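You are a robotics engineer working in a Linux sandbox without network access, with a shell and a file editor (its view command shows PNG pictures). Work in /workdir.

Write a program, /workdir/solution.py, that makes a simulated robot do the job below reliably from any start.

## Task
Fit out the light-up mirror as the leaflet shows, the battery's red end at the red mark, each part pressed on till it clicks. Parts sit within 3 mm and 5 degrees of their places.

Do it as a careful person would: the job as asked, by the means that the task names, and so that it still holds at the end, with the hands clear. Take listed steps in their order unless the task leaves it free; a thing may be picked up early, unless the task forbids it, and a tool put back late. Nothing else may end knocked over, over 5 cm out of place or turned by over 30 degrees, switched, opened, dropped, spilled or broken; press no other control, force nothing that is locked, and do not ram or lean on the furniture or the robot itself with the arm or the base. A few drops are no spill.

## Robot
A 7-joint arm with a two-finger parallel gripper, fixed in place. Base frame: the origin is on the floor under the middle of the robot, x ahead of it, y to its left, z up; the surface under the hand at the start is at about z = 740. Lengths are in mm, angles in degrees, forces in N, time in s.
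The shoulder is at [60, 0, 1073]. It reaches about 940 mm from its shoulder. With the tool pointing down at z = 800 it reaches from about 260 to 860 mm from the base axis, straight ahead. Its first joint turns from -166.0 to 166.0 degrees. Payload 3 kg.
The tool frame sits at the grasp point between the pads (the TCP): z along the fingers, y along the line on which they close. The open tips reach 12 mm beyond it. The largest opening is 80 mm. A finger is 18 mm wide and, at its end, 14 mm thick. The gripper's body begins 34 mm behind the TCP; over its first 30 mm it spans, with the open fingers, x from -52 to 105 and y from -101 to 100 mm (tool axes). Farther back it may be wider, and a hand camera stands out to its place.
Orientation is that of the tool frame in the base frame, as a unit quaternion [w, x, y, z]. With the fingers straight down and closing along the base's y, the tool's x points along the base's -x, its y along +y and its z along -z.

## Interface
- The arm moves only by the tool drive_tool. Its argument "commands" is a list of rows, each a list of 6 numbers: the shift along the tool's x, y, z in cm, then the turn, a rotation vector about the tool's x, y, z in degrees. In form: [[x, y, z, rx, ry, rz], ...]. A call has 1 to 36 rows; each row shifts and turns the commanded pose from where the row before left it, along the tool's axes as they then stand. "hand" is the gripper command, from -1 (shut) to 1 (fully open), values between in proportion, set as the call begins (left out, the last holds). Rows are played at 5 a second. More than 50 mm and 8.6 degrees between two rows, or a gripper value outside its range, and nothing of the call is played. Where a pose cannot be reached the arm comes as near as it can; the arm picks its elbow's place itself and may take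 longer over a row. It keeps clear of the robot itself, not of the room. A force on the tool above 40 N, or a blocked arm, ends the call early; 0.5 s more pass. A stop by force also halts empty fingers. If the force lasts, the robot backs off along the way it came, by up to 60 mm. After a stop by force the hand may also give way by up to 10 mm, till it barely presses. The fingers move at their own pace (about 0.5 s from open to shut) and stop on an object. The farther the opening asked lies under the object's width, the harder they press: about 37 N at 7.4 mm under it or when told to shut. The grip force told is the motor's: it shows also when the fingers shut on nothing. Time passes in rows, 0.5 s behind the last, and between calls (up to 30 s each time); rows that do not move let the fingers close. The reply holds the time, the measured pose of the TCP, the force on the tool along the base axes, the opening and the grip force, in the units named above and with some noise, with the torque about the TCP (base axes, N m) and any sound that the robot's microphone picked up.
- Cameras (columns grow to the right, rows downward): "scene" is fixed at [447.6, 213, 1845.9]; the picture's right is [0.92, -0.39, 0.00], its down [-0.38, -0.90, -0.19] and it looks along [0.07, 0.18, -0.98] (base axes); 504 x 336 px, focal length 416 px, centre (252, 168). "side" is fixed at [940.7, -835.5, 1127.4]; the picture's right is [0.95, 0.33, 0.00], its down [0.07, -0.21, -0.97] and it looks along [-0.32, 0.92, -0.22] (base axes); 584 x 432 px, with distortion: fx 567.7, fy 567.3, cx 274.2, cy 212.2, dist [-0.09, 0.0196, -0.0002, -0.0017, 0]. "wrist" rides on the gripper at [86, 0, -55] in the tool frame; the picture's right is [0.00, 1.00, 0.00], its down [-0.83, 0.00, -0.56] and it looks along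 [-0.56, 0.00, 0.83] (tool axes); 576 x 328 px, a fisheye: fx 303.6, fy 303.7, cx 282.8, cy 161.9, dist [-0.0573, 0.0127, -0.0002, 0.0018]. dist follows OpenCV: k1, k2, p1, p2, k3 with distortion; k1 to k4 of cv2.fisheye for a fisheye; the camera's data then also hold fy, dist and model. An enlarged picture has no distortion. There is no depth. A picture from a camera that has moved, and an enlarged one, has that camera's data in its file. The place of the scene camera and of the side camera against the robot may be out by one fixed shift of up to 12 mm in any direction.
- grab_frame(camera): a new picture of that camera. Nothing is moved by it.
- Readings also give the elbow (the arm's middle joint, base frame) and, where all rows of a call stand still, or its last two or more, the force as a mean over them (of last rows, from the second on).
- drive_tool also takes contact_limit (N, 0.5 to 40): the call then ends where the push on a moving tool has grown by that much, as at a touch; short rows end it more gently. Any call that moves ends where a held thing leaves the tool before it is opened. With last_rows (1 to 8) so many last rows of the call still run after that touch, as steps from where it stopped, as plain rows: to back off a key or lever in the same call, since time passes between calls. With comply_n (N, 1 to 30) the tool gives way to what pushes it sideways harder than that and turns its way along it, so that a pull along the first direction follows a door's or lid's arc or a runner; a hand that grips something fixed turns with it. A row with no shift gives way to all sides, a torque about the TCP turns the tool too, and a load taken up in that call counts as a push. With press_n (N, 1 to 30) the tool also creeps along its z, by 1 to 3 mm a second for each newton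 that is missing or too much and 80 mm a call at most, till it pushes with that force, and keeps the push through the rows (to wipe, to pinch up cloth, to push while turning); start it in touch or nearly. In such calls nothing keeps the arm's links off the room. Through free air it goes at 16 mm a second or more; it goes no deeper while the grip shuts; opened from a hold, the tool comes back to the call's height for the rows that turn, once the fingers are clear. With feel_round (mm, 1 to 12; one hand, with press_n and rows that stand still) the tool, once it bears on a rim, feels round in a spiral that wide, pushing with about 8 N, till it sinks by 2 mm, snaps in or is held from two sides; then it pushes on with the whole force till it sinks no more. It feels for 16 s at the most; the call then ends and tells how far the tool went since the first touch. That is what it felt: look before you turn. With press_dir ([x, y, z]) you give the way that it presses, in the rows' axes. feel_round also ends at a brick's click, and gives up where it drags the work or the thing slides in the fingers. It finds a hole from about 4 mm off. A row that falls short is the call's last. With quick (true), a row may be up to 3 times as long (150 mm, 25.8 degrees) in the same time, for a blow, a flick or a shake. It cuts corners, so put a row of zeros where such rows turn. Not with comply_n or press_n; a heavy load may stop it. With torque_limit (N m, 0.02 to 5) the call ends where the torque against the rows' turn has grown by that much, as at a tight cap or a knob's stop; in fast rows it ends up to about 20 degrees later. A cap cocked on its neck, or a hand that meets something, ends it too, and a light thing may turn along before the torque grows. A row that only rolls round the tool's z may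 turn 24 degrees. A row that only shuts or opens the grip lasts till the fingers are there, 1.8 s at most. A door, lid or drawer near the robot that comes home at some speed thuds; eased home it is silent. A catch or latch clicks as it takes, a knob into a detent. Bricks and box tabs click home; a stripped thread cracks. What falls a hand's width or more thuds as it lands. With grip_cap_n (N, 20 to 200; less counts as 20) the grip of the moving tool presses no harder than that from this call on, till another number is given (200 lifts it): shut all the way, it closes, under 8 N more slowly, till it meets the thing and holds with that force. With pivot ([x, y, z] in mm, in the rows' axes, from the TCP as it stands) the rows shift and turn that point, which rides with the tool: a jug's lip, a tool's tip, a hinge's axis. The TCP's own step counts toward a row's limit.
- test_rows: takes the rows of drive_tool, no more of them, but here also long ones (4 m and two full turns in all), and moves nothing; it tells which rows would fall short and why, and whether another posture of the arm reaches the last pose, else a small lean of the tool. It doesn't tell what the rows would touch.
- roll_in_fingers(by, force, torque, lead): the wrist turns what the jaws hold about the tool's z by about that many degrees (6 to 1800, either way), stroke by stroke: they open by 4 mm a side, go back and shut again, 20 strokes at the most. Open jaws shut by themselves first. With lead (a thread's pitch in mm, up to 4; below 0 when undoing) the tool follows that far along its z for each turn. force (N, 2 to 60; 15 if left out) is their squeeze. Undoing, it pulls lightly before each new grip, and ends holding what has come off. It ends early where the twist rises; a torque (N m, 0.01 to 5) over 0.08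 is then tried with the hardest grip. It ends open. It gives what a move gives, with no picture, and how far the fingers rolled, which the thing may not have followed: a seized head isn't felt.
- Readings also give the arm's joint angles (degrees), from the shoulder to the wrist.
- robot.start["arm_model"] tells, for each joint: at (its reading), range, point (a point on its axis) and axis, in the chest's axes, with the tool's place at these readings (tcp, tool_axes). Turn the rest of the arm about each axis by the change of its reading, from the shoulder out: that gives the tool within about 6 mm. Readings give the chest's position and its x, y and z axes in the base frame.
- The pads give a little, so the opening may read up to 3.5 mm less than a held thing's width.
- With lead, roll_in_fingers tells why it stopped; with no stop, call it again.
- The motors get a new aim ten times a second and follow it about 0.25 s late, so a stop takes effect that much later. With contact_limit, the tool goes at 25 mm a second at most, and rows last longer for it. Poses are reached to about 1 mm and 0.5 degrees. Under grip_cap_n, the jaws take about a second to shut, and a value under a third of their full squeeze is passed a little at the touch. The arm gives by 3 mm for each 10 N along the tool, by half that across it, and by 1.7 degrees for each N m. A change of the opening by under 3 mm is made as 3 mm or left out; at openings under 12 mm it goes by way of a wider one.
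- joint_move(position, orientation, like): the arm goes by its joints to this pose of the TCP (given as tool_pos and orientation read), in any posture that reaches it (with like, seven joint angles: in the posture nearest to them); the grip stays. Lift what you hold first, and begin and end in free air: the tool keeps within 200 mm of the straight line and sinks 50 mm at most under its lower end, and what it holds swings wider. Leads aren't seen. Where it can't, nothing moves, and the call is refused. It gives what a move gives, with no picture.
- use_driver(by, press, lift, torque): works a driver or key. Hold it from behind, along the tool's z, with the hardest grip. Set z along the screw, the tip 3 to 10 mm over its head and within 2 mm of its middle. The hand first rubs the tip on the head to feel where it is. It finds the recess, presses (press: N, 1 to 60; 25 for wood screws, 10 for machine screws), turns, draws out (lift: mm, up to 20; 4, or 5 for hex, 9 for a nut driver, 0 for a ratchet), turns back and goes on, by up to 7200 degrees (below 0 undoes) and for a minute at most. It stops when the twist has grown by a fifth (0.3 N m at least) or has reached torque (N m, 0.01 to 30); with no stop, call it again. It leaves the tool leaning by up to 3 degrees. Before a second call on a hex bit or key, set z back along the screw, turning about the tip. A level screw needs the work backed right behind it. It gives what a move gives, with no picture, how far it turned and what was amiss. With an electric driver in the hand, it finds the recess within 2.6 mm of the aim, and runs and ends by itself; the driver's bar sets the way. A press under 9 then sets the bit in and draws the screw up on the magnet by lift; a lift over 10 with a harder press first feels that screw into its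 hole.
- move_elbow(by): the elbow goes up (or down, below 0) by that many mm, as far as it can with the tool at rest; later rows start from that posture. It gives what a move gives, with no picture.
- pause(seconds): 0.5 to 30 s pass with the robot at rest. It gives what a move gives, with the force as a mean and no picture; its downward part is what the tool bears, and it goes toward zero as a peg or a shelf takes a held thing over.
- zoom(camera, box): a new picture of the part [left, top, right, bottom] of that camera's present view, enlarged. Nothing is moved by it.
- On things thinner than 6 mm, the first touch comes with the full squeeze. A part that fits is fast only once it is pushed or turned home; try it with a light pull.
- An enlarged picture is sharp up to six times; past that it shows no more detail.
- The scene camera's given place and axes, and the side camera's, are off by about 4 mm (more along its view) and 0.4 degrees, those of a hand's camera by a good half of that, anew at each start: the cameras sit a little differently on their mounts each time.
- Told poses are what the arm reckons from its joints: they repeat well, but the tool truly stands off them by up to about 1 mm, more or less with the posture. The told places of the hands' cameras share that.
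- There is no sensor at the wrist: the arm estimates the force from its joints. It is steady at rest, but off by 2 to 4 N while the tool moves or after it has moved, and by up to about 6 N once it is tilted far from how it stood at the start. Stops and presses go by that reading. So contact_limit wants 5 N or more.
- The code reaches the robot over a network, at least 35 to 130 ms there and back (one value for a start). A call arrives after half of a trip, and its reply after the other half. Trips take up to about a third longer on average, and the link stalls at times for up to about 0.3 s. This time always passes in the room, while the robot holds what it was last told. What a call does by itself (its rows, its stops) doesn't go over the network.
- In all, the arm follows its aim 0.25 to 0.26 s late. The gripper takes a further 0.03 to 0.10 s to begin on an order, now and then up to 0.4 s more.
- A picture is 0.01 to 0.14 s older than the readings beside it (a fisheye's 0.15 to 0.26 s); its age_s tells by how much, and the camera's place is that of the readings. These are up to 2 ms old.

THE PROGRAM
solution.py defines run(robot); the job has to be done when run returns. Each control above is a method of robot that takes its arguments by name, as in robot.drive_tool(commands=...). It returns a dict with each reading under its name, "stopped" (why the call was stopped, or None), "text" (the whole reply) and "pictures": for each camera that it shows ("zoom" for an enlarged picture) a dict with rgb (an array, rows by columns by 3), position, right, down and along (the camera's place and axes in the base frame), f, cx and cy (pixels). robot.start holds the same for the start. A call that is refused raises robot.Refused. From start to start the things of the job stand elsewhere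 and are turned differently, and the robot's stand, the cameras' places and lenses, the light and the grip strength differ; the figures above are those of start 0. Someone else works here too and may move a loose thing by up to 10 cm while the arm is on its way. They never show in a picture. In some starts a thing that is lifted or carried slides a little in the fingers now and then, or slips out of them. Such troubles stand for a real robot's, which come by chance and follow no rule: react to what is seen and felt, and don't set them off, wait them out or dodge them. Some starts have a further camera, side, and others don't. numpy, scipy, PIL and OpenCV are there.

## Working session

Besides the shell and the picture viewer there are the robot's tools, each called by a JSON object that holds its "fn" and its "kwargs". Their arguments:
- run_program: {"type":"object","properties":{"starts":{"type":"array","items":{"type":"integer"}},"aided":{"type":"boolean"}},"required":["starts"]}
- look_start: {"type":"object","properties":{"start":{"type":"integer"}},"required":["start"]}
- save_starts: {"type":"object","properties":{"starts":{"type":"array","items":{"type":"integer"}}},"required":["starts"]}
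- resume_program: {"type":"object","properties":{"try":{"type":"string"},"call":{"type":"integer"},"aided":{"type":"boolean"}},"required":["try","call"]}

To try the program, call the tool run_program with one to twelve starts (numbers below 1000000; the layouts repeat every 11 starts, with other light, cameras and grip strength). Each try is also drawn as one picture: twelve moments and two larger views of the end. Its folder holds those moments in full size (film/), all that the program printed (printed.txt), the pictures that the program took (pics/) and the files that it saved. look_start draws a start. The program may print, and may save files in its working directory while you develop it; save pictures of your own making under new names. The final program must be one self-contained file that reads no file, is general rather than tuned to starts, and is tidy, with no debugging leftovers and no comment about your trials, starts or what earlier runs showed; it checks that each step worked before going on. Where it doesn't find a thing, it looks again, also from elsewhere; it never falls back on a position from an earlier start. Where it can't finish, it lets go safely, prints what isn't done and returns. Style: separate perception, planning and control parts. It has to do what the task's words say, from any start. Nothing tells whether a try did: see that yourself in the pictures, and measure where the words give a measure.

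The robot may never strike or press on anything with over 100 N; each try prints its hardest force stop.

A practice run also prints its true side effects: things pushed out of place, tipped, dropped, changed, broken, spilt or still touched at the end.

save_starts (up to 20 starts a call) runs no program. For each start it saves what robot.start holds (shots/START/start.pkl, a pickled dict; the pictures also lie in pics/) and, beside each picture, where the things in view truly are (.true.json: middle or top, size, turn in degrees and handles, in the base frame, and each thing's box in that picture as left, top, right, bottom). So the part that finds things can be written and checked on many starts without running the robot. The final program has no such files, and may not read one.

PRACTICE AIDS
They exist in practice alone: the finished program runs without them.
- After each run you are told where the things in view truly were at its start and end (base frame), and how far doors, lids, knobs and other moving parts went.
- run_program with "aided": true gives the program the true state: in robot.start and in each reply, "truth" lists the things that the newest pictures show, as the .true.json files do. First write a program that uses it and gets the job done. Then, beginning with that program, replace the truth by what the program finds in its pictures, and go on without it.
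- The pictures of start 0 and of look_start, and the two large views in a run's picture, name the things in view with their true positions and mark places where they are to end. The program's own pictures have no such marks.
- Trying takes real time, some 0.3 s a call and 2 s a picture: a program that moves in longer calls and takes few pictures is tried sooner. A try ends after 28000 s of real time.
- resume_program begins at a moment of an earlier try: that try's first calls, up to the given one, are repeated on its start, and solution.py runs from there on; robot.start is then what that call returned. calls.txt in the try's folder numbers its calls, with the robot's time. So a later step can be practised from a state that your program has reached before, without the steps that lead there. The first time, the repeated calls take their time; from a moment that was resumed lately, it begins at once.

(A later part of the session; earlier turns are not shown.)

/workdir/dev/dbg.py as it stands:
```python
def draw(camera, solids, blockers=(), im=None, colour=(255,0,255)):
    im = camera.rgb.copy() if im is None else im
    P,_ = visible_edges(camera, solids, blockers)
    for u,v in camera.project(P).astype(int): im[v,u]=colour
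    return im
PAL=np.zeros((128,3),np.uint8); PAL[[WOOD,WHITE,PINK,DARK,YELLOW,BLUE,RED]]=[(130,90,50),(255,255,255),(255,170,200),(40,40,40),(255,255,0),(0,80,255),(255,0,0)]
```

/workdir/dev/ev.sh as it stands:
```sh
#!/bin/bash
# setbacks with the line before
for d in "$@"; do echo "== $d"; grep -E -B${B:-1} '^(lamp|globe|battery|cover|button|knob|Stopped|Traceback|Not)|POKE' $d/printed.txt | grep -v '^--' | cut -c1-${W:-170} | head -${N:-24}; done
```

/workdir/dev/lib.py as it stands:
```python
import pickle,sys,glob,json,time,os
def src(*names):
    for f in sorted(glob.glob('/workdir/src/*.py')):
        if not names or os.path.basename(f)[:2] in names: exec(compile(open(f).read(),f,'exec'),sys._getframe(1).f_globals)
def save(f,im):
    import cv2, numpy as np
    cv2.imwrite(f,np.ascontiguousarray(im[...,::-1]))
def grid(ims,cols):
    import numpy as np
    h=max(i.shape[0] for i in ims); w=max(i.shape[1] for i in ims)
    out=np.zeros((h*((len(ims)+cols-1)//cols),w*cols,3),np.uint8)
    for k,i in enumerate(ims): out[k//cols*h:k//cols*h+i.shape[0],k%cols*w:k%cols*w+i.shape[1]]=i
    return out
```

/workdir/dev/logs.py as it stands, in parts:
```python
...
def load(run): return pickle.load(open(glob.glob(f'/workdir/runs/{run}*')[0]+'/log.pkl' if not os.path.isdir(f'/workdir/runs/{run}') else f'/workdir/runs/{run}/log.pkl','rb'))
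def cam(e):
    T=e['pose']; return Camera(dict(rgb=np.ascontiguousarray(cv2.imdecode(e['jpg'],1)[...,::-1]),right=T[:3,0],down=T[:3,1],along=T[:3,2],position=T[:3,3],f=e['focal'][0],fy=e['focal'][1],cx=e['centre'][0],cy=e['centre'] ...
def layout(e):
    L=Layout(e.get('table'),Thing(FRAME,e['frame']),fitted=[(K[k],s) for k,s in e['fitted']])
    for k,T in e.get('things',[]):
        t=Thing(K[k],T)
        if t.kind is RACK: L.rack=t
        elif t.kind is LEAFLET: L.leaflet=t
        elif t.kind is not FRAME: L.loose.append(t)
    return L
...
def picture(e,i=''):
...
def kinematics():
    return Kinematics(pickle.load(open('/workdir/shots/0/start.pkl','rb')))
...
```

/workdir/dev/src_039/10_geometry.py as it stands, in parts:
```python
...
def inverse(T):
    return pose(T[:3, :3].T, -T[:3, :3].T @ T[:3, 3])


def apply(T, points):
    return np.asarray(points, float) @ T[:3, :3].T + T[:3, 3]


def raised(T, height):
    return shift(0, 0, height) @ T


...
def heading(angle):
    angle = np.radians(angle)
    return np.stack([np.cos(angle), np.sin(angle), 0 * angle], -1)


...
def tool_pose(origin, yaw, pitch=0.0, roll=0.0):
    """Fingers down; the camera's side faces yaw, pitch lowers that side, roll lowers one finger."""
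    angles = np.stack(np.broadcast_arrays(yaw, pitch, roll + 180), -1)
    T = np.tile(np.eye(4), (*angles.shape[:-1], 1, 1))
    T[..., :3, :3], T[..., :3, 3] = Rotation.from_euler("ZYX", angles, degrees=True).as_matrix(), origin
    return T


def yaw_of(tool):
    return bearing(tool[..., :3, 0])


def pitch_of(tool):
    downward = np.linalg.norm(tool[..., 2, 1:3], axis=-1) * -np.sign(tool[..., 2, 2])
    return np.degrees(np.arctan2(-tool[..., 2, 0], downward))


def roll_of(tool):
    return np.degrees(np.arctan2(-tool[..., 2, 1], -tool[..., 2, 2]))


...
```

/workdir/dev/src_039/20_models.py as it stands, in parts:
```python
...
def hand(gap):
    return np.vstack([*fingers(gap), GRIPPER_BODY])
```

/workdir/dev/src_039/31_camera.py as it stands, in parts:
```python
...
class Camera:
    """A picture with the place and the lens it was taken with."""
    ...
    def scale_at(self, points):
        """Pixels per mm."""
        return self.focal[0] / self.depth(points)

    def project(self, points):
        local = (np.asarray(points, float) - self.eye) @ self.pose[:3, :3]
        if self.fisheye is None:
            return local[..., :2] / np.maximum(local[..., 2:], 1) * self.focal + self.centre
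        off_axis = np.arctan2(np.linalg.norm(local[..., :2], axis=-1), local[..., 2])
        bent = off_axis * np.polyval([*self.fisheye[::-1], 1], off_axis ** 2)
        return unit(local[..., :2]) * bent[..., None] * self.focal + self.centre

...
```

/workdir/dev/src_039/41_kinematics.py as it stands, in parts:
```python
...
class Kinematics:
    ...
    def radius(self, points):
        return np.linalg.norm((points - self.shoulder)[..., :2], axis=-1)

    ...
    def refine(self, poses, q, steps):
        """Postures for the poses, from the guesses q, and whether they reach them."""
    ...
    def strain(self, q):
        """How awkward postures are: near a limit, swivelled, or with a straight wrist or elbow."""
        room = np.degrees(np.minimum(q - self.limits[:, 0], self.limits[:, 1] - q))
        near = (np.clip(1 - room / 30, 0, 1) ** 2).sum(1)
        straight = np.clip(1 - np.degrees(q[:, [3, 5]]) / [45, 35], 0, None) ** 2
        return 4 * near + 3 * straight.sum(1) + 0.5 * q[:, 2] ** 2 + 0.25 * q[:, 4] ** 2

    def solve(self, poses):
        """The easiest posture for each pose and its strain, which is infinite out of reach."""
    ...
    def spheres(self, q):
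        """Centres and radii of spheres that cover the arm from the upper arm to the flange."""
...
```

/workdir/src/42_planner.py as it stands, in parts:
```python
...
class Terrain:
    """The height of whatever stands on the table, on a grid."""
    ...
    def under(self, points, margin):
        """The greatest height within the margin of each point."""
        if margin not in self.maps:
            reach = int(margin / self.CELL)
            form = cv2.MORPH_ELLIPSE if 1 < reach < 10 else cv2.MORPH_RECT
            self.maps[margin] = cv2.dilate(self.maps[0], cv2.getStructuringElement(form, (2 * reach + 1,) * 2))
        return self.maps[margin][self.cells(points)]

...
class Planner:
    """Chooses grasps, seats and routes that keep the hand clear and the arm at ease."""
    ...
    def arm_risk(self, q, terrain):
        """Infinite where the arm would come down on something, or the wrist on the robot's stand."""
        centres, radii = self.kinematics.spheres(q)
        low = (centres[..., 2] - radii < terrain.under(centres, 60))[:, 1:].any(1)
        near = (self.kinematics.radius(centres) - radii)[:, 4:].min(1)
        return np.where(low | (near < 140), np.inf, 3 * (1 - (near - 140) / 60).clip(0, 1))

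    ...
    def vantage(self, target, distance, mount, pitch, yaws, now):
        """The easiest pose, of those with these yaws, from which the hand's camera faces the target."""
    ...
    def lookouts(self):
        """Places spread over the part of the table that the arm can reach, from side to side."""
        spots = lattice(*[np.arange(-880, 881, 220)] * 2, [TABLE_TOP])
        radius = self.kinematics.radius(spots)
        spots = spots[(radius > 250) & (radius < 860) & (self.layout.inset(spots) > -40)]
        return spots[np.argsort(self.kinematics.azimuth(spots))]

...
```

```bash
cd /workdir/dev && cat > t24.py <<'E'
from logs import *
ims=[]
for run,n,d in [('047_start600',135,539),('047_start608',135,593),('047_start603',90,588),('047_start610',135,651)]:
    g=load(run); e=[x for x in g if x['tag']=='survey'][1]; c=cam(e); im=c.rgb.copy()
    for k,col in ((0,(0,255,0)),(100,(255,0,0)),(200,(0,0,255))):
        P=(d+k)*heading(n)+np.linspace(-400,600,30)[:,None]*heading(n-90)
        cv2.polylines(im,[np.rint(c.project(P)).astype(np.int32)],False,col,1)
    ims.append(cv2.resize(im,None,fx=.5,fy=.5,interpolation=cv2.INTER_AREA))
save('/workdir/m1.png',grid(ims,2))
g=load('047_start608'); e=[x for x in g if x['tag']=='survey'][-1]; L=layout(e); kin=kinematics(); P=Planner(kin,L)
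st=pickle.load(open('/workdir/shots/0/start.pkl','rb')); mount=inverse(tool_pose(st['tool_pos'],180))@Camera(st['pictures']['wrist']).pose
now=e['tool']
for s in P.lookouts():
    T=P.vantage(s,330,mount,-30,np.arange(0,360,20),now)
    if T is None: continue
    now=T; q=kin.solve([T])[0]; cen,r=kin.spheres(q)
    print(s[:2],np.round(T[:3,3]),round(yaw_of(T)),'hand',round((apply(T,hand(80))@heading(134)).max()-593),'arm',round((cen[0]@heading(134)+r).max()-593))
E
python t24.py
```

```text
[ 660. -220.] [ 677. -234.  979.] 140 hand -1170 arm -648
[ 880. -220.] [ 868. -201.  979.] -60 hand -1193 arm -636
[440.   0.] [450.  20. 979.] -120 hand -773 arm -529
[660.   0.] [670.  20. 979.] -120 hand -925 arm -580
[880.   0.] [868.  19. 979.] -60 hand -1035 arm -609
[880. 220.] [863. 234. 979.] -40 hand -876 arm -587
[660. 220.] [643. 234. 979.] -40 hand -723 arm -550
[440. 220.] [428. 239. 979.] -60 hand -571 arm -517
[660. 440.] [648. 459. 979.] -60 hand -565 arm -498
[440. 440.] [428. 459. 979.] -60 hand -412 arm -375
[220. 220.] [230. 240. 979.] -120 hand -462 arm -438
[440. 660.] [423. 674. 979.] -40 hand -254 arm -220
[220. 440.] [203. 454. 979.] -40 hand -259 arm -233
[220. 660.] [203. 674. 979.] -40 hand -101 arm -75
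[  0. 660.] [-17. 674. 979.] -40 hand 52 arm 78
[  0. 440.] [-17. 454. 979.] -40 hand -106 arm -80
[-220.  660.] [-242.  659.  979.] 0 hand 178 arm 188
```

View /workdir/m1.png

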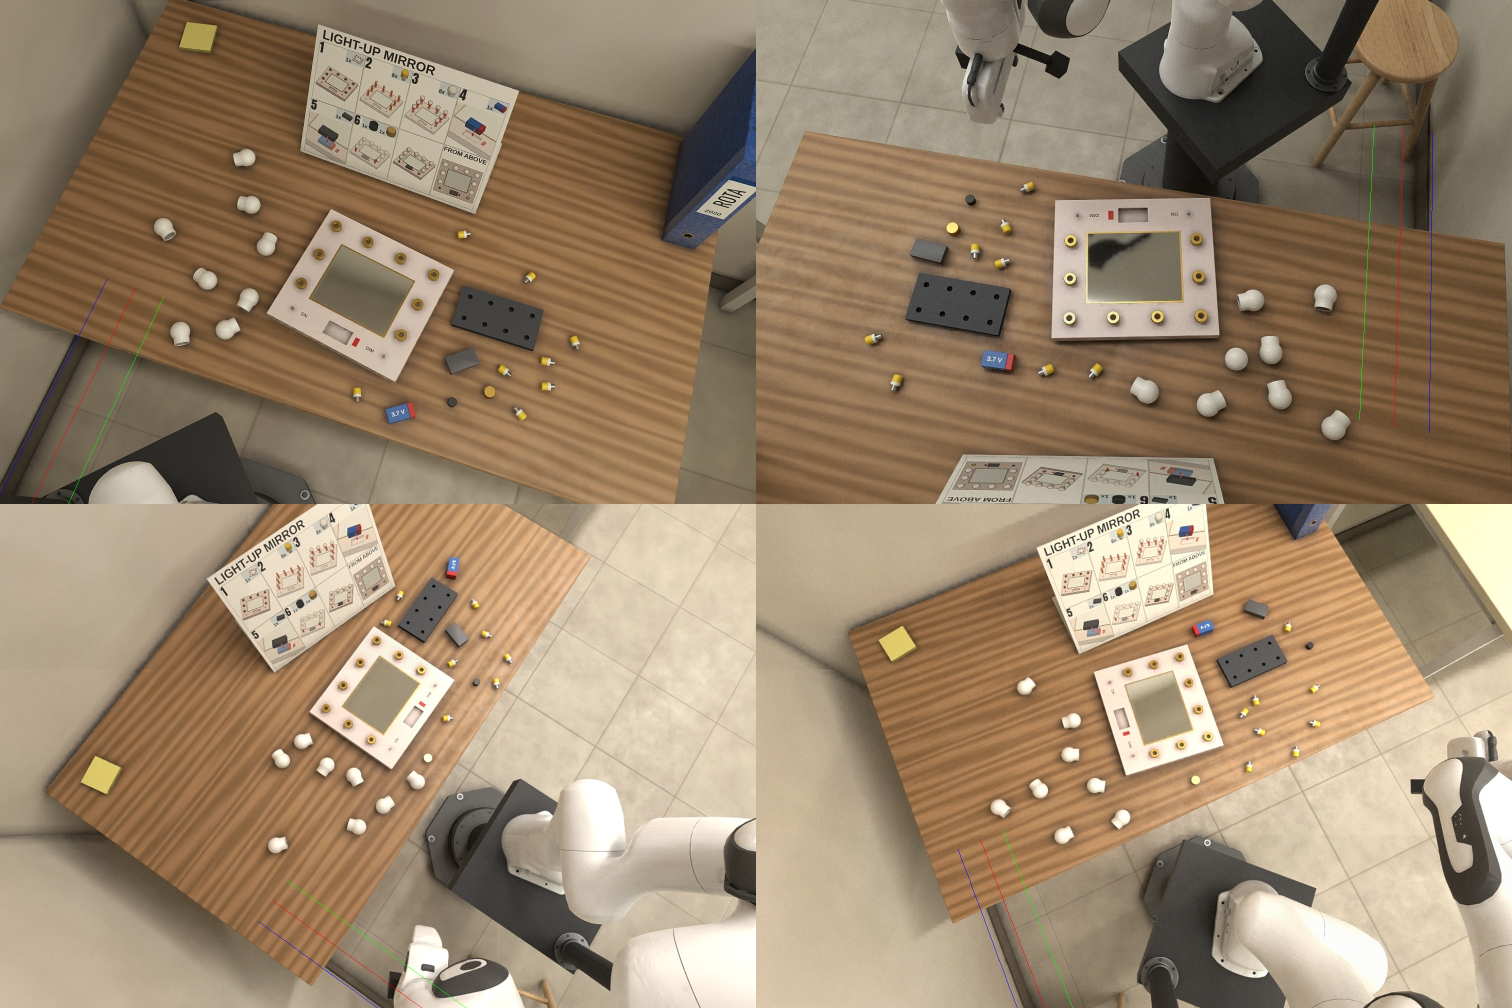

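```bash
cd /workdir && cut -c1-170 runs/047_start607/printed.txt | sed -n 126,152p; echo; B=0 N=40 W=120 dev/ev.sh runs/047_start607
```

```text
  #50 examine globe 0 [254.9, 576.8] moved [0.3, -0.5, 0.0] 0 q0.92
t698 pick globe [255.0, 577.0] pitch -15 gap 52 cost 4.1 -> [96.0, 652.0]
   gap 37.1 44.0
  #51 examine globe 0 [99.3, 650.3] moved [-0.3, 0.1, 0.0] 0 q1.00
t721 pick globe [99.0, 650.0] pitch -54 gap 52 cost 1.8 -> (-116, 100, 52.0)
   gap 37.4 44.4
  INJECT frame [50.6, -48.4, 0.0] 0
  #52 frame [1.1, -2.6, 0.2] [0.0, 0.0, 0.1] q0.73
  #53 held [-0.2, 0.1, -0.3] [-0.0, -0.2, -0.0] q0.96
     {'contact_limit': 8} [0.4, -0.1, 34.4] F [-0.3, 2.1, 2.9] gap 37.4  
     {'contact_limit': 7} [0.1, 0.4, 9.9] F [0.8, 1.8, 0.6] gap 37.4  stop
     {'contact_limit': 15.0} [0.8, 0.7, 0.8] F [-1.5, 0.5, 12.4] gap 37.4  
     {'contact_limit': 21.6} [0.6, 0.3, -0.3] F [0.3, 2.2, 2.4] gap 37.4 snap stop
  #54 examine globe 0 [615.6, 546.4] moved [0.1, 0.0, 0.0] 1 q0.97
t767 pick globe [616.0, 546.0] pitch -0 gap 52 cost 3.6 -> [702.0, 97.0]
   gap 36.8 43.3
  #55 examine globe 0 [700.0, 99.3] moved [0.5, 0.1, 0.0] 1 q1.00
t793 pick globe [700.0, 99.0] pitch -54 gap 52 cost 1.8 -> (-116, 27, 52.0)
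   gap 37.4 44.1
  #56 frame [0.3, 0.2, 0.1] [0.0, 0.0, 0.0] q0.63
globe: the frame is not where it was
  #57 survey True [0, 7, 1, 1, 1, 1] odd [] [408.6, 446.8, 753.0]
  #58 frame [-0.1, 0.1, 0.1] [0.0, 0.0, 0.0] q0.90
  #59 sits [-0.2, -0.1, -0.2] q0.91
  POKE
     {'contact_limit': 7} [309.0, 382.0, 823.6] F [0.6, 1.5, 1.5] gap 0.0  stop
     {'contact_limit': 34.0} [308.9, 382.0, 823.6] F [-0.7, -0.4, 6.3] gap 0.0  stop

== runs/047_start607
lamp: the frame is not where it was
lamp: the part slipped out
  POKE
lamp: the part is not where it was seen
lamp: the part slipped out
  POKE
globe: the frame is not where it was
  POKE
cover: the part slipped out
  POKE
knob: the frame is not where it was
```

```bash
cd /workdir && cat src/34_closeups.py
```

```text
MARKED = 0.035   # the least marking of a face that has a label or a hollow


def about(point, motion):
    """The motion, with its turns taken about the point."""
    return lambda x: shift(*point) @ motion(x) @ shift(*-point)


def red_end_ahead(camera, battery):
    """Whether the battery's red end is where its pose has it."""
    ends = battery.middle + np.outer([22, -22], battery.pose[:3, 0]) + 10 * Z
    red, _, blue = sample(camera.tone, camera.project(ends[:, None] + lattice(*[[-2, 0, 2]] * 2, [0]))).mean(1).T
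    return red[0] / (blue[0] + 8) > red[1] / (blue[1] + 8)


def facing(camera, part):
    """How squarely the part's top (above zero) or its underside (below) faces the camera."""
    return unit(camera.eye - part.middle) @ part.pose[:3, 2]


def marking(camera, part):
    """How strongly the top or the underside, whichever faces the camera, is marked."""
    xs, ys = (spaced(-far, far, 0.5) for far in part.kind.telltale[1:])
    face = lattice(xs, ys, [np.sign(facing(camera, part)) * part.kind.size[2] / 2]) + part.kind.middle
    tone = sample(camera.tone, camera.project(apply(part.pose, face))).mean(1).reshape(len(xs), -1)
    return np.percentile(ndimage.gaussian_gradient_magnitude(np.log(tone + 12), 1.5), 95)


def right_way_up(camera, part):
    """The part, turned over if the marks on the face that the camera sees say so."""
    side = facing(camera, part)
    if abs(side) < 0.35 or (marking(camera, part) > MARKED) == (side * part.kind.telltale[0] > 0):
        return part
    centre = shift(*part.kind.middle)
    return Thing(part.kind, part.pose @ centre @ turn(X, 180) @ inverse(centre))


def locate_rolled(camera, globe, blockers):
    """Like locate for a globe whose dome is where it seems to be, but which has rolled its mouth upward."""
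    def fit(start):
        def motion(x):
            return shift(*x[:2], 0) @ start @ screw([0, 0, 0, *x[2:], 0]) @ inverse(start)

        x, quality = fit_edges(camera, [(GLOBE.shape, start)], motion, [3, 3, 25, 20], blockers, rounds=4)
        axis, centre = (motion(x) @ start)[:3, 2:].T
        return Thing(GLOBE, flat(*centre, bearing(axis)) @ turn(Y, np.degrees(np.arccos(axis[2])))), quality

    spot = *camera.hit(camera.project(globe.pose[:3, 3]), globe.floor + GLOBE.rests[0][2, 3])[:2], globe.floor
    tried = [fit(flat(*spot, yaw) @ pose(rest[:3, :3], rest[2, 3] * Z))
             for rest in GLOBE.rests[2:] for yaw in range(0, 360, 45)]
    return likeliest(tried)


def examine(camera, part, blockers):
    """The part as a close picture shows it, however it lies, and how well the picture bears that out."""
    kind, tried = part.kind, [either_way(camera, part, 9, 25, blockers)]
    if tried[0][1] < (0.85 if kind is GLOBE else 0.7):
        for rest in kind.rests[:2]:
            for yaw in [0] if Thing(kind, rest).stands_round else range(0, 360 if kind.round else 180, 45):
                other = Thing(kind, flat(*part.middle[:2], part.floor, yaw) @ rest)
                other, quality = locate(camera, other, 12, 25, blockers)
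                tried.append((other, quality - 0.03 - 0.04 * (other.rest == 1)))
    found, quality = likeliest(tried)
    if kind is GLOBE and quality < 0.9:
        rolled = locate_rolled(camera, found, blockers)
        found, quality = likeliest([(found, quality), rolled]) if rolled[0].rest > 1 else (found, quality)
    if kind is BATTERY and not red_end_ahead(camera, found):
        found = reversed_part(found)
    return right_way_up(camera, found) if kind.telltale else found, quality


def track_frame(camera, layout, near, blockers):
    """The frame's pose as seen from close by, most exact near a point, and the fit's quality."""
    motion = about(near, lambda x: flat(*x))
    solids, starts = solids_of(layout.frame, layout.on_frame()), lattice([-4, 0, 4], [-4, 0, 4], [0], [-1.2, 0, 1.2])
    x, quality = track(camera, solids, motion, [0.8, 0.8, 0.35, 0.2], starts, blockers)
    return motion(x) @ layout.frame.pose, quality


def track_held(camera, part, tool, gap):
    """Where a part sits between the pads, along which it can slide and turn, and the fit's quality."""
    centre, blockers = tool @ shift(0, 0, PAD_CENTRE), [apply(tool, finger) for finger in fingers(gap)]
    offset = apply(inverse(centre), part.middle)

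    def motion(x):
        return centre @ shift(*offset) @ screw([*x[:3], 0, x[3], 0]) @ shift(*-offset) @ inverse(centre)

    slides = lattice(spaced(-7, 7, 3.6), [0], spaced(-7, 7, 3.6), spaced(-27, 27, 9))
    turns = [[*apply(turn(Y, angle), offset) - offset, angle] for angle in spaced(-99, 99, 9)]
    x, quality = track(camera, [part.solid], motion, [0.6, 0.4, 0.6, 1.5], [*slides, *turns], blockers)
    return motion(x) @ part.pose, quality


def seat_offset(camera, part, blockers):
    """How a part stands off its seat, into which it may be only partly sunk, and the fit's quality."""
    play = part.kind.entry / 2
    x, quality = track(camera, [(part.kind.head, part.pose)], lambda x: shift(*x + play * Z), [0.6, 0.6, 1.5],
                       lattice([0], [0], spaced(-play, play, 9)), blockers)
    return x + play * Z, quality


def frame_marks(camera, frame, blockers):
    """Points of the frame, in its own axes, and the pixels at which a picture shows them; else None."""
    rough, _ = locate(camera, frame, 25, 4, blockers, rounds=4)
    motion = about(rough.middle, screw)
    x, quality = fit_edges(camera, solids_of(rough), motion, [2, 2, 4, 0.7, 0.7, 0.5], blockers, rounds=2)
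    seen = Thing(FRAME, motion(x) @ rough.pose)
    points = visible_edges(camera, solids_of(seen), blockers)[0][::12]
    return (apply(inverse(seen.pose), points), camera.project(points)) if quality > 0.45 else None


def solve_mounting(sightings, frame, mount):
    """The error in the hand camera's told place, the frame, and the worst picture's misfit in pixels.

    Each sighting holds the tool's pose, the camera, and the frame's marks with their pixels.
    """
    def unpack(x):
        return mount @ screw(x[:6]) @ inverse(mount), sliding(frame)(x[6:]) @ frame.pose

    def misses(x):
        error, T = unpack(x)
        return [camera.project(apply(tool @ inverse(error) @ inverse(tool) @ T, points)) - pixels
                for tool, camera, points, pixels in sightings]

    def residuals(x):
        return np.r_[np.concatenate([miss.ravel() / len(miss) ** 0.5 for miss in misses(x)]), x[:3] / 6, x[3:6]]

    x = optimize.least_squares(residuals, np.zeros(9)).x
    error, T = unpack(x)
    return error, Thing(FRAME, T), max(np.sqrt((miss ** 2).mean()) for miss in misses(x))


def solve_scene(camera, frame, rough):
    """The change of the scene camera's pose that makes it see the frame where that truly is."""
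    motion = about(rough.middle, lambda x: flat(*x))
    x, _ = fit_edges(camera, solids_of(rough), motion, [6, 6, 18, 1], rounds=4)
    return frame.pose @ inverse(motion(x) @ rough.pose)
```

```bash
cd /workdir && cat runs/038_*/printed.txt runs/047_*/printed.txt | grep -E '#[0-9]+ frame' | sed 's/.*q//' | sort -n | uniq -c | awk '{printf "%s:%s ", $2, $1}'; echo; for s in 601 602 604 603 610; do B=0 N=40 W=120 dev/ev.sh runs/047_start$s; done
```

```text
0.20:1 0.23:1 0.24:1 0.25:1 0.28:1 0.31:1 0.34:1 0.37:1 0.41:1 0.53:1 0.63:1 0.73:1 0.74:1 0.76:1 0.78:1 0.79:2 0.80:4 0.81:2 0.82:2 0.83:1 0.84:7 0.85:5 0.86:12 0.87:24 0.88:30 0.89:30 0.90:43 0.91:55 0.92:69 0.93:68 0.94:66 0.95:41 0.96:23 0.97:4 0.98:5 
== runs/047_start601
lamp: the part is not where it was seen
globe: the part slipped out
globe: the part slipped out
globe: the part slipped out
globe: the part is not where it was seen
globe: the part is not where it was seen
globe: the part is not where it was seen
globe: none that can be taken is to be seen
globe: the part is not where it was seen
globe: the part is not where it was seen
globe: none that can be taken is to be seen
globe: none that can be taken is to be seen
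globe: none that can be taken is to be seen
globe: none that can be taken is to be seen
globe: none that can be taken is to be seen
globe: the part is not where it was seen
globe: none that can be taken is to be seen
globe: none that can be taken is to be seen
Stopped: no globe would go on.
Not done: 1 x globe.
Not done: 1 x battery.
Not done: 1 x cover.
Not done: 1 x button.
Not done: 1 x knob.
== runs/047_start602
lamp: the frame is not where it was
lamp: the part slipped out
lamp: the part is not where it was seen
lamp: the part slipped out
lamp: the arm did not get there
lamp: the part is not where it was seen
lamp: none that can be taken is to be seen
lamp: none that can be taken is to be seen
lamp: the part is not where it was seen
lamp: none that can be taken is to be seen
lamp: none that can be taken is to be seen
lamp: none that can be taken is to be seen
lamp: the part is not where it was seen
lamp: none that can be taken is to be seen
lamp: none that can be taken is to be seen
lamp: none that can be taken is to be seen
Stopped: no lamp would go on.
Not done: 1 x lamp.
Not done: 8 x globe.
Not done: 1 x battery.
Not done: 1 x cover.
Not done: 1 x button.
Not done: 1 x knob.
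== runs/047_start604
lamp: the part slipped out
lamp: the part is not where it was seen
lamp: the part is not where it was seen
lamp: the part is not where it was seen
lamp: the part is not where it was seen
lamp: the part is not where it was seen
lamp: the part is not where it was seen
lamp: the part is not where it was seen
lamp: none that can be taken is to be seen
lamp: the part is not where it was seen
lamp: the part is not where it was seen
lamp: the part is not where it was seen
lamp: the part is not where it was seen
lamp: the part is not where it was seen
lamp: the part is not where it was seen
lamp: none that can be taken is to be seen
lamp: the part is not where it was seen
lamp: the part is not where it was seen
lamp: the part is not where it was seen
lamp: the part is not where it was seen
lamp: the part is not where it was seen
lamp: the part is not where it was seen
lamp: the part is not where it was seen
lamp: none that can be taken is to be seen
lamp: the part is not where it was seen
lamp: the part is not where it was seen
lamp: the part is not where it was seen
lamp: the part is not where it was seen
lamp: the part is not where it was seen
lamp: the part is not where it was seen
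lamp: the part is not where it was seen
lamp: none that can be taken is to be seen
lamp: the part is not where it was seen
lamp: the part is not where it was seen
lamp: the part is not where it was seen
lamp: the part is not where it was seen
lamp: the part is not where it was seen
lamp: the part is not where it was seen
lamp: the part is not where it was seen
lamp: the part is not where it was seen
== runs/047_start603
globe: the part slipped out
  POKE
globe: the part is not where it was seen
globe: the part slipped out
globe: the part slipped out
cover: the part slipped out
cover: the part is not where it was seen
cover: the part is not where it was seen
cover: the part is not where it was seen
cover: the part is not where it was seen
cover: the part is not where it was seen
cover: the part is not where it was seen
cover: the part slipped out
cover: the part is not where it was seen
cover: the part is not where it was seen
cover: the part is not where it was seen
cover: the part is not where it was seen
cover: the part is not where it was seen
cover: no way to take it was found
cover: no way to take it was found
cover: none that can be taken is to be seen
cover: the part is not where it was seen
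cover: the part is not where it was seen
cover: the part is not where it was seen
cover: the part is not where it was seen
cover: the part is not where it was seen
cover: the part is not where it was seen
cover: the part is not where it was seen
cover: the part is not where it was seen
cover: no way to take it was found
cover: none that can be taken is to be seen
cover: the part is not where it was seen
cover: the part is not where it was seen
cover: the part is not where it was seen
cover: the part is not where it was seen
cover: the part is not where it was seen
cover: the part is not where it was seen
cover: none that can be taken is to be seen
cover: the part is not where it was seen
cover: the part is not where it was seen
== runs/047_start610
lamp: the part is not where it was seen
lamp: the frame is not where it was
lamp: the part slipped out
lamp: the part slipped out
  POKE
globe: the part slipped out
  POKE
globe: the part is not where it was seen
globe: the part slipped out
globe: the part slipped out
globe: no way to take it was found
globe: no way to take it was found
globe: no way to take it was found
globe: the part is not where it was seen
globe: no way to take it was found
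globe: none that can be taken is to be seen
globe: no way to take it was found
globe: no way to take it was found
globe: no way to take it was found
globe: the part is not where it was seen
globe: the part is not where it was seen
globe: none that can be taken is to be seen
globe: no way to take it was found
globe: no way to take it was found
globe: no way to take it was found
globe: none that can be taken is to be seen
globe: no way to take it was found
globe: no way to take it was found
globe: no way to take it was found
globe: none that can be taken is to be seen
globe: no way to take it was found
globe: no way to take it was found
globe: no way to take it was found
globe: none that can be taken is to be seen
globe: no way to take it was found
globe: no way to take it was found
globe: no way to take it was found
globe: none that can be taken is to be seen
globe: no way to take it was found
globe: no way to take it was found
```

```bash
cd /workdir && grep -n "" runs/047_start602/printed.txt | grep -A26 -m1 "arm did not get there" | cut -c1-170; grep -n -B8 -m1 "arm did not get there" runs/047_start602/printed.txt | cut -c1-200;  echo; grep -n "" runs/047_start604/printed.txt | grep -E "INJECT|survey|examine lamp.*q0\.[0-6]|SWEEP" | head -24 | cut -c1-170
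```

```text
113:lamp: the arm did not get there
114:  #48 survey True [1, 8, 1, 1, 1, 1] odd [] [395.9, 466.9, 753.0]
115:  #49 frame [0.1, -0.2, 0.1] [0.0, 0.0, 0.0] q0.94
116:  #50 sits [0.5, -2.4, 2.3] q0.31
117:  #51 examine lamp 0 [647.4, 98.1] moved [0.3, 1.3, 0.0] 5 q1.00
118:t679 pick lamp [647.0, 98.0] pitch -50 gap 29 cost 1.3 -> (116, 27, 38.0)
119:   gap 14.5 44.9
120:  #52 frame [0.3, 0.1, 0.1] [0.0, 0.0, 0.0] q0.94
121:  #53 held [0.0, -0.0, 0.1] [-0.0, -0.1, -0.0] q0.94
122:     {'contact_limit': 8} [-0.1, -0.2, 13.5] F [0.4, 0.2, 2.6] gap 14.5  
123:     {'contact_limit': 7} [-0.4, 0.4, 1.2] F [0.3, -1.0, 2.3] gap 14.5  stop
124:     {'contact_limit': 31.0} [0.4, 0.2, -1.3] F [-0.1, -0.7, 3.7] gap 14.5 snap stop
125:  #54 survey True [0, 8, 1, 1, 1, 1] odd [] [395.9, 466.9, 753.0]
126:  #55 survey True [0, 8, 1, 1, 1, 1] odd [] [395.9, 466.9, 753.0]
127:  SWEEP 735.5
128:  #56 examine lamp 0 [413.2, 381.3] moved [-4.9, -7.4, 0.0] 105 q0.38
129:lamp: the part is not where it was seen
130:  #57 frame [0.1, 0.1, -0.0] [0.0, 0.0, 0.1] q0.95
131:  #58 sits [1.8, 2.4, 5.0] q0.34
132:lamp: none that can be taken is to be seen
133:  #59 survey True [0, 8, 1, 1, 1, 1] odd [] [395.9, 466.9, 753.0]
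134:  #60 survey True [0, 8, 1, 1, 1, 1] odd [] [395.9, 466.9, 753.0]
135:  #61 survey True [0, 8, 1, 1, 1, 1] odd [] [395.9, 466.9, 753.0]
136:  SWEEP 833.4
137:  #62 frame [-0.1, 0.0, 0.0] [0.0, 0.0, 0.1] q0.93
138:  #63 sits [-1.8, 2.0, -0.2] q0.25
139:lamp: none that can be taken is to be seen
105-  #45 examine lamp 0 [611.1, 434.8] moved [0.0, -0.3, 0.0] 5 q0.95
106-t613 pick lamp [611.0, 435.0] pitch -30 gap 43 cost 7.8 -> [651.0, 101.0]
107-   gap 27.5 45.0
108-  #46 examine lamp 0 [649.0, 98.6] moved [-1.0, -1.5, 0.0] 1 q1.00
109-t642 pick lamp [649.0, 99.0] pitch -50 gap 29 cost 1.3 -> (116, 27, 38.0)
110-   gap 14.5 45.2
111-  INJECT frame [49.5, 49.5, 0.0] 3
112-  NOROUTE 47 [12.0, 68.0, -19.0, 61.0, 39.0, 101.0, 18.0] [660.0, 92.0, 755.0] [557.0, 461.0, 888.0]
113:lamp: the arm did not get there

1:  INJECT noroute
6:  #0 survey True [8, 8, 1, 1, 1, 1] odd [] [435.1, 365.5, 753.0]
14:  #6 survey True [8, 8, 1, 1, 1, 1] odd [] [431.6, 360.8, 753.0]
48:  INJECT drop lamp [212.0, 579.0, 837.0]
50:  #17 survey True [6, 8, 1, 1, 1, 1] odd [] [431.6, 360.8, 753.0]
87:  INJECT noroute
111:  #39 examine lamp 0 [157.2, 571.4] moved [0.3, -0.2, 0.0] 3 q0.32
113:  #40 survey True [1, 8, 1, 1, 1, 1] odd [] [431.6, 360.8, 753.0]
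114:  #41 examine lamp 0 [157.4, 571.2] moved [1.1, -0.8, 0.0] 9 q0.25
116:  #42 survey True [1, 8, 1, 1, 1, 1] odd [] [431.6, 360.8, 753.0]
117:  #43 examine lamp 0 [157.3, 571.3] moved [0.6, -0.4, 0.0] 4 q0.34
119:  SWEEP 656.2
120:  #44 examine lamp 0 [180.0, 421.5] moved [-4.1, 2.4, 0.0] 130 q0.29
122:  #45 examine lamp 0 [400.6, 223.1] moved [-1.0, -4.9, 0.0] 17 q0.23
124:  INJECT noroute
129:  #46 examine lamp 0 [157.6, 571.3] moved [0.4, -0.1, 0.0] 7 q0.33
131:  #47 examine lamp 0 [146.4, 572.6] moved [10.6, 0.5, -6.1] 95 q0.19
136:  #50 survey True [1, 8, 1, 1, 1, 1] odd [] [431.6, 360.8, 753.0]
137:  #51 examine lamp 0 [157.4, 571.5] moved [0.1, 0.1, 0.0] 1 q0.32
139:  #52 survey True [1, 8, 1, 1, 1, 1] odd [] [431.6, 360.8, 753.0]
140:  #53 examine lamp 0 [157.4, 571.3] moved [0.6, -0.4, 0.0] 4 q0.33
142:  #54 survey True [1, 8, 1, 1, 1, 1] odd [] [431.6, 360.8, 753.0]
143:  #55 examine lamp 0 [157.4, 571.4] moved [0.1, -0.0, 0.0] 2 q0.31
145:  SWEEP 845.8
```

```bash
cd /workdir/dev && cat > t25.py <<'E'
from logs import *
ims=[]
def crop(run,i,at,r=70):
    e=load(run)[i]; c=cam(e); p=c.project(np.array(at,float)); s=c.scale_at(np.array(at,float))
    k=int(r*s); im=np.pad(c.rgb,((k,k),(k,k),(0,0)))[int(p[1]):int(p[1])+2*k,int(p[0]):int(p[0])+2*k]
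    return cv2.resize(im,(450,450),interpolation=cv2.INTER_CUBIC)
ims=[crop('047_start602',54,[168,559,754]),crop('047_start604',40,[157,571,748])]
g=load('047_start604'); ims.append(cv2.resize(picture(g[39],39),(450,450)))
save('/workdir/m1.png',grid(ims,3))
E
python t25.py; cd ..; grep -n "" runs/047_start603/printed.txt | grep -A42 -m1 "pick cover" | cut -c1-170; tail -12 runs/047_start603/printed.txt | cut -c1-300 | grep -v '^ *$'
```

```text
230:t1436 pick cover [518.0, -371.0] pitch -15 gap 48 cost 1.7 -> (0, -100, 26.0)
231:   gap 34.9 30.5
232:  INJECT drop cover [491.0, -106.0, 844.0]
233:cover: the part slipped out
234:  #86 survey True [0, 0, 0, 1, 1, 1] odd [] [590.4, -107.9, 753.0]
235:  INJECT hide knob
236:  #87 frame [-0.5, -0.6, 0.2] [0.0, 0.0, 0.1] q0.82
237:  #88 sits [-4.4, 3.8, -4.2] q0.51
238:     marking 0.039 facing 0.93
239:  #89 examine cover 3 [521.4, -71.1] moved [-0.2, 1.6, 0.0] 180 q0.32
240:cover: the part is not where it was seen
241:  #90 survey True [0, 0, 0, 1, 1, 1] odd [] [590.4, -107.9, 753.0]
242:  INJECT hide knob
243:     marking 0.009 facing -0.36
244:  #91 examine cover 2 [515.8, -76.5] moved [-5.9, -3.8, 8.6] 90 q0.44
245:cover: the part is not where it was seen
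246:  #92 survey True [0, 0, 0, 1, 1, 1] odd [('cover', 1)] [590.4, -107.9, 753.0]
247:  INJECT hide knob
248:     marking 0.041 facing 0.95
249:  #93 examine cover 3 [520.5, -70.1] moved [-8.6, -12.6, -8.6] 90 q0.33
250:cover: the part is not where it was seen
251:  SWEEP 1512.6
252:  #94 examine cover 0 [529.0, -233.6] moved [12.5, 6.5, 0.0] 180 q0.29
253:cover: the part is not where it was seen
254:     marking 0.040 facing 0.93
255:  #95 examine cover 3 [521.1, -70.1] moved [-1.7, -1.4, 0.0] 180 q0.35
256:cover: the part is not where it was seen
257:     marking 0.063 facing 0.86
258:  #96 examine cover 3 [562.0, -163.5] moved [-1.5, 14.1, 0.0] 180 q0.49
259:cover: the part is not where it was seen
260:     marking 0.223 facing 0.99
261:  #97 examine cover 3 [628.4, -321.6] moved [-0.1, -0.1, 0.0] 180 q0.51
262:t1583 pick cover [628.0, -322.0] pitch -30 gap 80 cost 82.9 -> [448.0, -405.0]
263:   gap 43.3 31.0
264:cover: the part slipped out
265:  #98 survey True [0, 0, 0, 1, 1, 1] odd [] [589.5, -103.8, 753.0]
266:  INJECT hide knob
267:     marking 0.009 facing -0.35
268:  #99 examine cover 2 [515.9, -70.8] moved [-6.5, -4.6, 8.6] 90 q0.41
269:cover: the part is not where it was seen
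270:  #100 survey True [0, 0, 0, 1, 1, 1] odd [] [589.5, -103.8, 753.0]
271:  INJECT hide knob
272:  #101 examine cover 1 [514.4, -68.4] moved [-8.0, -2.2, 8.6] 90 q0.41
  NOROUTE 159 [38.0, 22.0, -29.0, 156.0, 69.0, 11.0, 78.0] [398.0, -36.0, 759.0] [398.0, -36.0, 842.0]
knob: the arm did not get there
  NOROUTE 160 [38.0, 22.0, -29.0, 156.0, 69.0, 11.0, 78.0] [398.0, -36.0, 759.0] [398.0, -36.0, 842.0]
knob: the arm did not get there
Stopped: no knob would go on.
  NOROUTE 161 [38.0, 22.0, -29.0, 156.0, 69.0, 11.0, 78.0] [398.0, -36.0, 759.0] [398.0, -36.0, 842.0]
Stopped: the arm did not get there.
  NOROUTE 162 [38.0, 22.0, -29.0, 156.0, 69.0, 11.0, 78.0] [398.0, -36.0, 759.0] [197.0, -376.0, 1020.0]
Stopped: the arm did not get there.
Not done: 1 x knob.
END fitted 19 sim 2334 real 2233 cpu 302
```

View /workdir/m1.png

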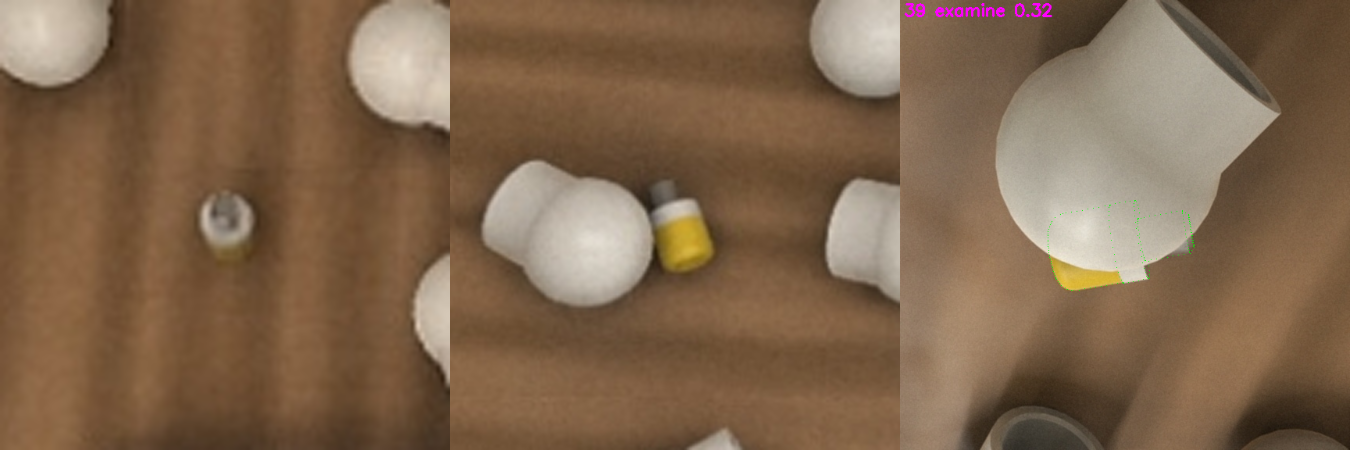

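```bash
cd /workdir; grep -n "" runs/047_start603/printed.txt | grep -E "passed its|blocked|pick (cover|knob|button)|examine knob|NOROUTE 15|POKE|snap" | sed -n '17,60p' | cut -c1-190; echo; grep -n "" runs/047_start601/printed.txt | grep -B4 -A5 -E "INJECT (low )?drop globe" | cut -c1-150 | head -50
cd dev; cat > t26.py <<'E'
from logs import *
g=load('047_start603'); e=g[160]; L=layout(e); L.clutter=e['clutter']; kin=kinematics(); P=Planner(kin,L)
start,posture,goal,cloud,laden=e['args']
T=Terrain(L)
for h in (0,30,80):
    q,ok=kin.refine(raised(start,h)[None],posture[None],16); print(h,np.round(np.degrees(q)),ok,kin.strain(q),P.arm_risk(q,T), np.round(pitch_of(start)), np.round(roll_of(start)))
    c,r=kin.spheres(q); print((kin.radius(c)-r)[:,4:].round(), (c[...,2]-r-T.under(c,60)).round())
print(np.degrees(kin.solve([start])[0]).round(), np.degrees(kin.limits).round().T)
E
python t26.py
```

```text
219:     {'contact_limit': 27.0} [2.1, 0.2, -7.1] F [-6.3, -2.6, 27.4] gap 37.5 snap 
227:     {'contact_limit': 15.0} [-0.1, -0.0, -0.3] F [-0.3, -0.7, 1.9] gap 27.3 snap stop
230:t1436 pick cover [518.0, -371.0] pitch -15 gap 48 cost 1.7 -> (0, -100, 26.0)
262:t1583 pick cover [628.0, -322.0] pitch -30 gap 80 cost 82.9 -> [448.0, -405.0]
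369:t2150 pick cover [628.0, -322.0] pitch -15 gap 81 cost 76.8 -> [451.0, -349.0]
372:     {} [619.6, -302.0, 839.7] F [-1.4, 0.2, 1.9] gap 18.8 snap 
376:t2183 pick cover [520.0, -56.0] pitch -15 gap 74 cost 2.5 -> (0, -100, 26.0)
387:     {'contact_limit': 31.0} [-0.2, -0.3, -0.5] F [-0.5, 1.0, 3.4] gap 60.9 snap stop
389:t2230 pick button [401.0, -288.0] pitch -0 gap 31 cost 2.9 -> (-105, -100, 26.0)
395:     {'contact_limit': 29.5} [0.3, 0.3, 0.2] F [-1.2, -0.4, 3.4] gap 16.4 snap stop
412:  #153 examine knob 0 [398.1, -36.0] moved [-0.3, 1.4, 0.0] 0 q0.89
413:t2326 pick knob [398.0, -36.0] pitch -0 gap 37 cost 4.0 -> (105, -100, 26.0)
416:  NOROUTE 154 [38.0, 22.0, -29.0, 156.0, 69.0, 11.0, 78.0] [398.0, -36.0, 759.0] [481.0, -185.0, 842.0]
418:  NOROUTE 155 [38.0, 22.0, -29.0, 156.0, 69.0, 11.0, 78.0] [398.0, -36.0, 759.0] [398.0, -36.0, 842.0]
420:  NOROUTE 156 [38.0, 22.0, -29.0, 156.0, 69.0, 11.0, 78.0] [398.0, -36.0, 759.0] [398.0, -36.0, 842.0]
422:  NOROUTE 157 [38.0, 22.0, -29.0, 156.0, 69.0, 11.0, 78.0] [398.0, -36.0, 759.0] [398.0, -36.0, 842.0]
424:  NOROUTE 158 [38.0, 22.0, -29.0, 156.0, 69.0, 11.0, 78.0] [398.0, -36.0, 759.0] [398.0, -36.0, 842.0]
426:  NOROUTE 159 [38.0, 22.0, -29.0, 156.0, 69.0, 11.0, 78.0] [398.0, -36.0, 759.0] [398.0, -36.0, 842.0]

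124:     {'contact_limit': 27.7} [0.3, -0.0, 0.1] F [-1.6, -1.6, 3.4] gap 37.4 snap stop
125:  #49 examine globe 0 [424.6, -13.7] moved [-1.9, 0.6, 0.0] 0 q1.00
126:t742 pick globe [425.0, -14.0] pitch -54 gap 52 cost 4.2 -> (-116, 27, 52.0)
127:   gap 37.4 36.0
128:  INJECT drop globe [514.0, -16.0, 856.0]
129:     {'hand': -1.0} [513.6, -15.7, 856.0] F [-0.3, -0.4, 0.3] gap 0.0 thud, thud 
130:globe: the part slipped out
131:  #50 survey True [0, 5, 1, 1, 1, 1] odd [] [681.2, 30.7, 753.0]
132:  #51 frame [-0.6, -0.6, -0.1] [0.0, 0.0, 0.2] q0.94
133:  #52 sits [1.9, 4.1, 17.6] q0.21
--
163:  #61 examine globe 0 [829.4, 277.6] moved [0.5, -0.8, 0.0] 0 q0.91
164:t964 pick globe [829.0, 278.0] pitch -15 gap 52 cost 3.5 -> [650.0, 254.0]
165:   gap 37.1 36.4
166:     {'hand': 0.1} [728.2, 265.2, 845.1] F [0.3, -1.0, 0.6] gap 42.2 thud 
167:  INJECT drop globe [728.0, 265.0, 845.0]
168:globe: the part slipped out
169:  #62 survey True [0, 3, 1, 1, 1, 1] odd [] [681.2, 30.7, 753.0]
170:  #63 examine globe 0 [732.0, 378.2] moved [1.0, -0.6, 0.0] 0 q0.93
171:t1003 pick globe [732.0, 378.0] pitch -0 gap 61 cost 5.0 -> [650.0, 253.0]
172:   gap 37.4 35.8
0 [[ 38.  23. -29. 156.  70.  11.  77.]] [ True] [2.52218516] [0.] 0.0 0.0
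[[301. 223. 286. 288.]] [[384. 477. 382. 287. 140. 166. 178. 126.]]
30 [[ 52.  17. -44. 160.  57.  14.  88.]] [ True] [2.81849383] [0.] 0.0 0.0
[[280. 210. 286. 288.]] [[389. 499. 407. 314. 196. 196. 208. 156.]]
80 [[ 20.  -3. -28. 167.  -5.  16. 114.]] [False] [6.14214738] [0.29717363] 0.0 0.0
[[197. 194. 286. 288.]] [[396. 532. 446. 360. 246. 246. 258. 206.]]
[[ 30.  21. -21. 157.  64.   8.  81.]] [[-164.  -99. -164.    6. -164.  -33. -209.]
 [ 164.   99.  164.  174.  164.  179.  119.]]
```

```bash
cd /workdir; grep -n "" runs/047_start603/printed.txt | sed -n '364,388p' | cut -c1-170; cd dev; python logs.py 047_start603 89 91 97 86 98 141
```

```text
364:     marking 0.046 facing 0.84
365:  #139 examine cover 3 [549.6, -210.9] moved [-8.5, 2.5, 0.0] 180 q0.22
366:cover: the part is not where it was seen
367:     marking 0.216 facing 0.98
368:  #140 examine cover 3 [628.1, -321.6] moved [-0.1, 3.5, 0.0] 180 q0.51
369:t2150 pick cover [628.0, -322.0] pitch -15 gap 81 cost 76.8 -> [451.0, -349.0]
370:   gap 44.5 31.2
371:cover: the part slipped out
372:     {} [619.6, -302.0, 839.7] F [-1.4, 0.2, 1.9] gap 18.8 snap 
373:  #141 survey True [0, 0, 0, 1, 1, 1] odd [] [585.8, -97.7, 753.0]
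374:  INJECT hide knob
375:  #142 examine cover 0 [520.1, -56.2] moved [0.1, 0.8, 0.0] 3 q0.86
376:t2183 pick cover [520.0, -56.0] pitch -15 gap 74 cost 2.5 -> (0, -100, 26.0)
377:  INJECT noroute
378:  UNTWIST 2188.1 [-27.7, -6.1, 24.1, 123.5, -6.6, 74.4, -33.7] [529.5, -50.7, 1069.1] -> [-28.0, -15.0, 24.0, 111.0, 0.0, 85.0, -34.0]
379:      2189.4 [-25.6, -15.0, 22.2, 111.2, -0.5, 84.7, -33.3] [535.7, -20.3, 1222.3] None
380:  UNTWIST 2189.4 [-25.6, -15.0, 22.2, 111.2, -0.5, 84.7, -33.3] [535.7, -20.3, 1222.3] -> [-4.0, -15.0, 0.0, 115.0, 0.0, 80.0, -45.0]
381:      2190.8 [-3.5, -15.0, -0.1, 114.9, 0.0, 80.1, -44.9] [537.2, -30.5, 1207.6] None
382:   gap 60.9 31.1
383:  #143 frame [0.5, 0.0, -0.0] [0.0, 0.0, 0.1] q0.88
384:  #144 held [-0.7, -0.2, -0.5] [0.0, 0.6, -0.0] q1.00
385:     {'contact_limit': 8} [-0.4, 0.3, 18.2] F [-1.3, -0.5, 1.0] gap 60.9  
386:     {'contact_limit': 7} [-0.6, -0.1, 0.9] F [-0.8, -0.6, 2.8] gap 60.9  stop
387:     {'contact_limit': 31.0} [-0.2, -0.3, -0.5] F [-0.5, 1.0, 3.4] gap 60.9 snap stop
388:  #145 examine button 0 [401.4, -287.6] moved [0.3, -0.2, 0.0] 0 q0.96
```

View /workdir/m1.png

```text
read_image /workdir/m1.png failed: ret.returncode=1, ret.stderr=b'convert: the picture is 4536x2016 pixels; each side may be at most 4096\n'
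```

```bash
cd /workdir/dev; cat > t27.py <<'E'
from logs import *
g=load(sys.argv[1]); ims=[]
for i in map(int,sys.argv[2:]):
    e=g[i]; im=picture(e,i)
    if e['tag']=='survey':
        c=cam(e); p=c.project(e['frame'][:3,3]).astype(int); k=300
        im=np.pad(im,((k,k),(k,k),(0,0)))[p[1]:p[1]+2*k,p[0]:p[0]+2*k]
    ims.append(cv2.resize(im,(480,480),interpolation=cv2.INTER_AREA))
save('/workdir/m1.png',grid(ims,min(3,len(ims))))
E
python t27.py 047_start603 89 91 97 86 98 141
```

```text
(no output)
```

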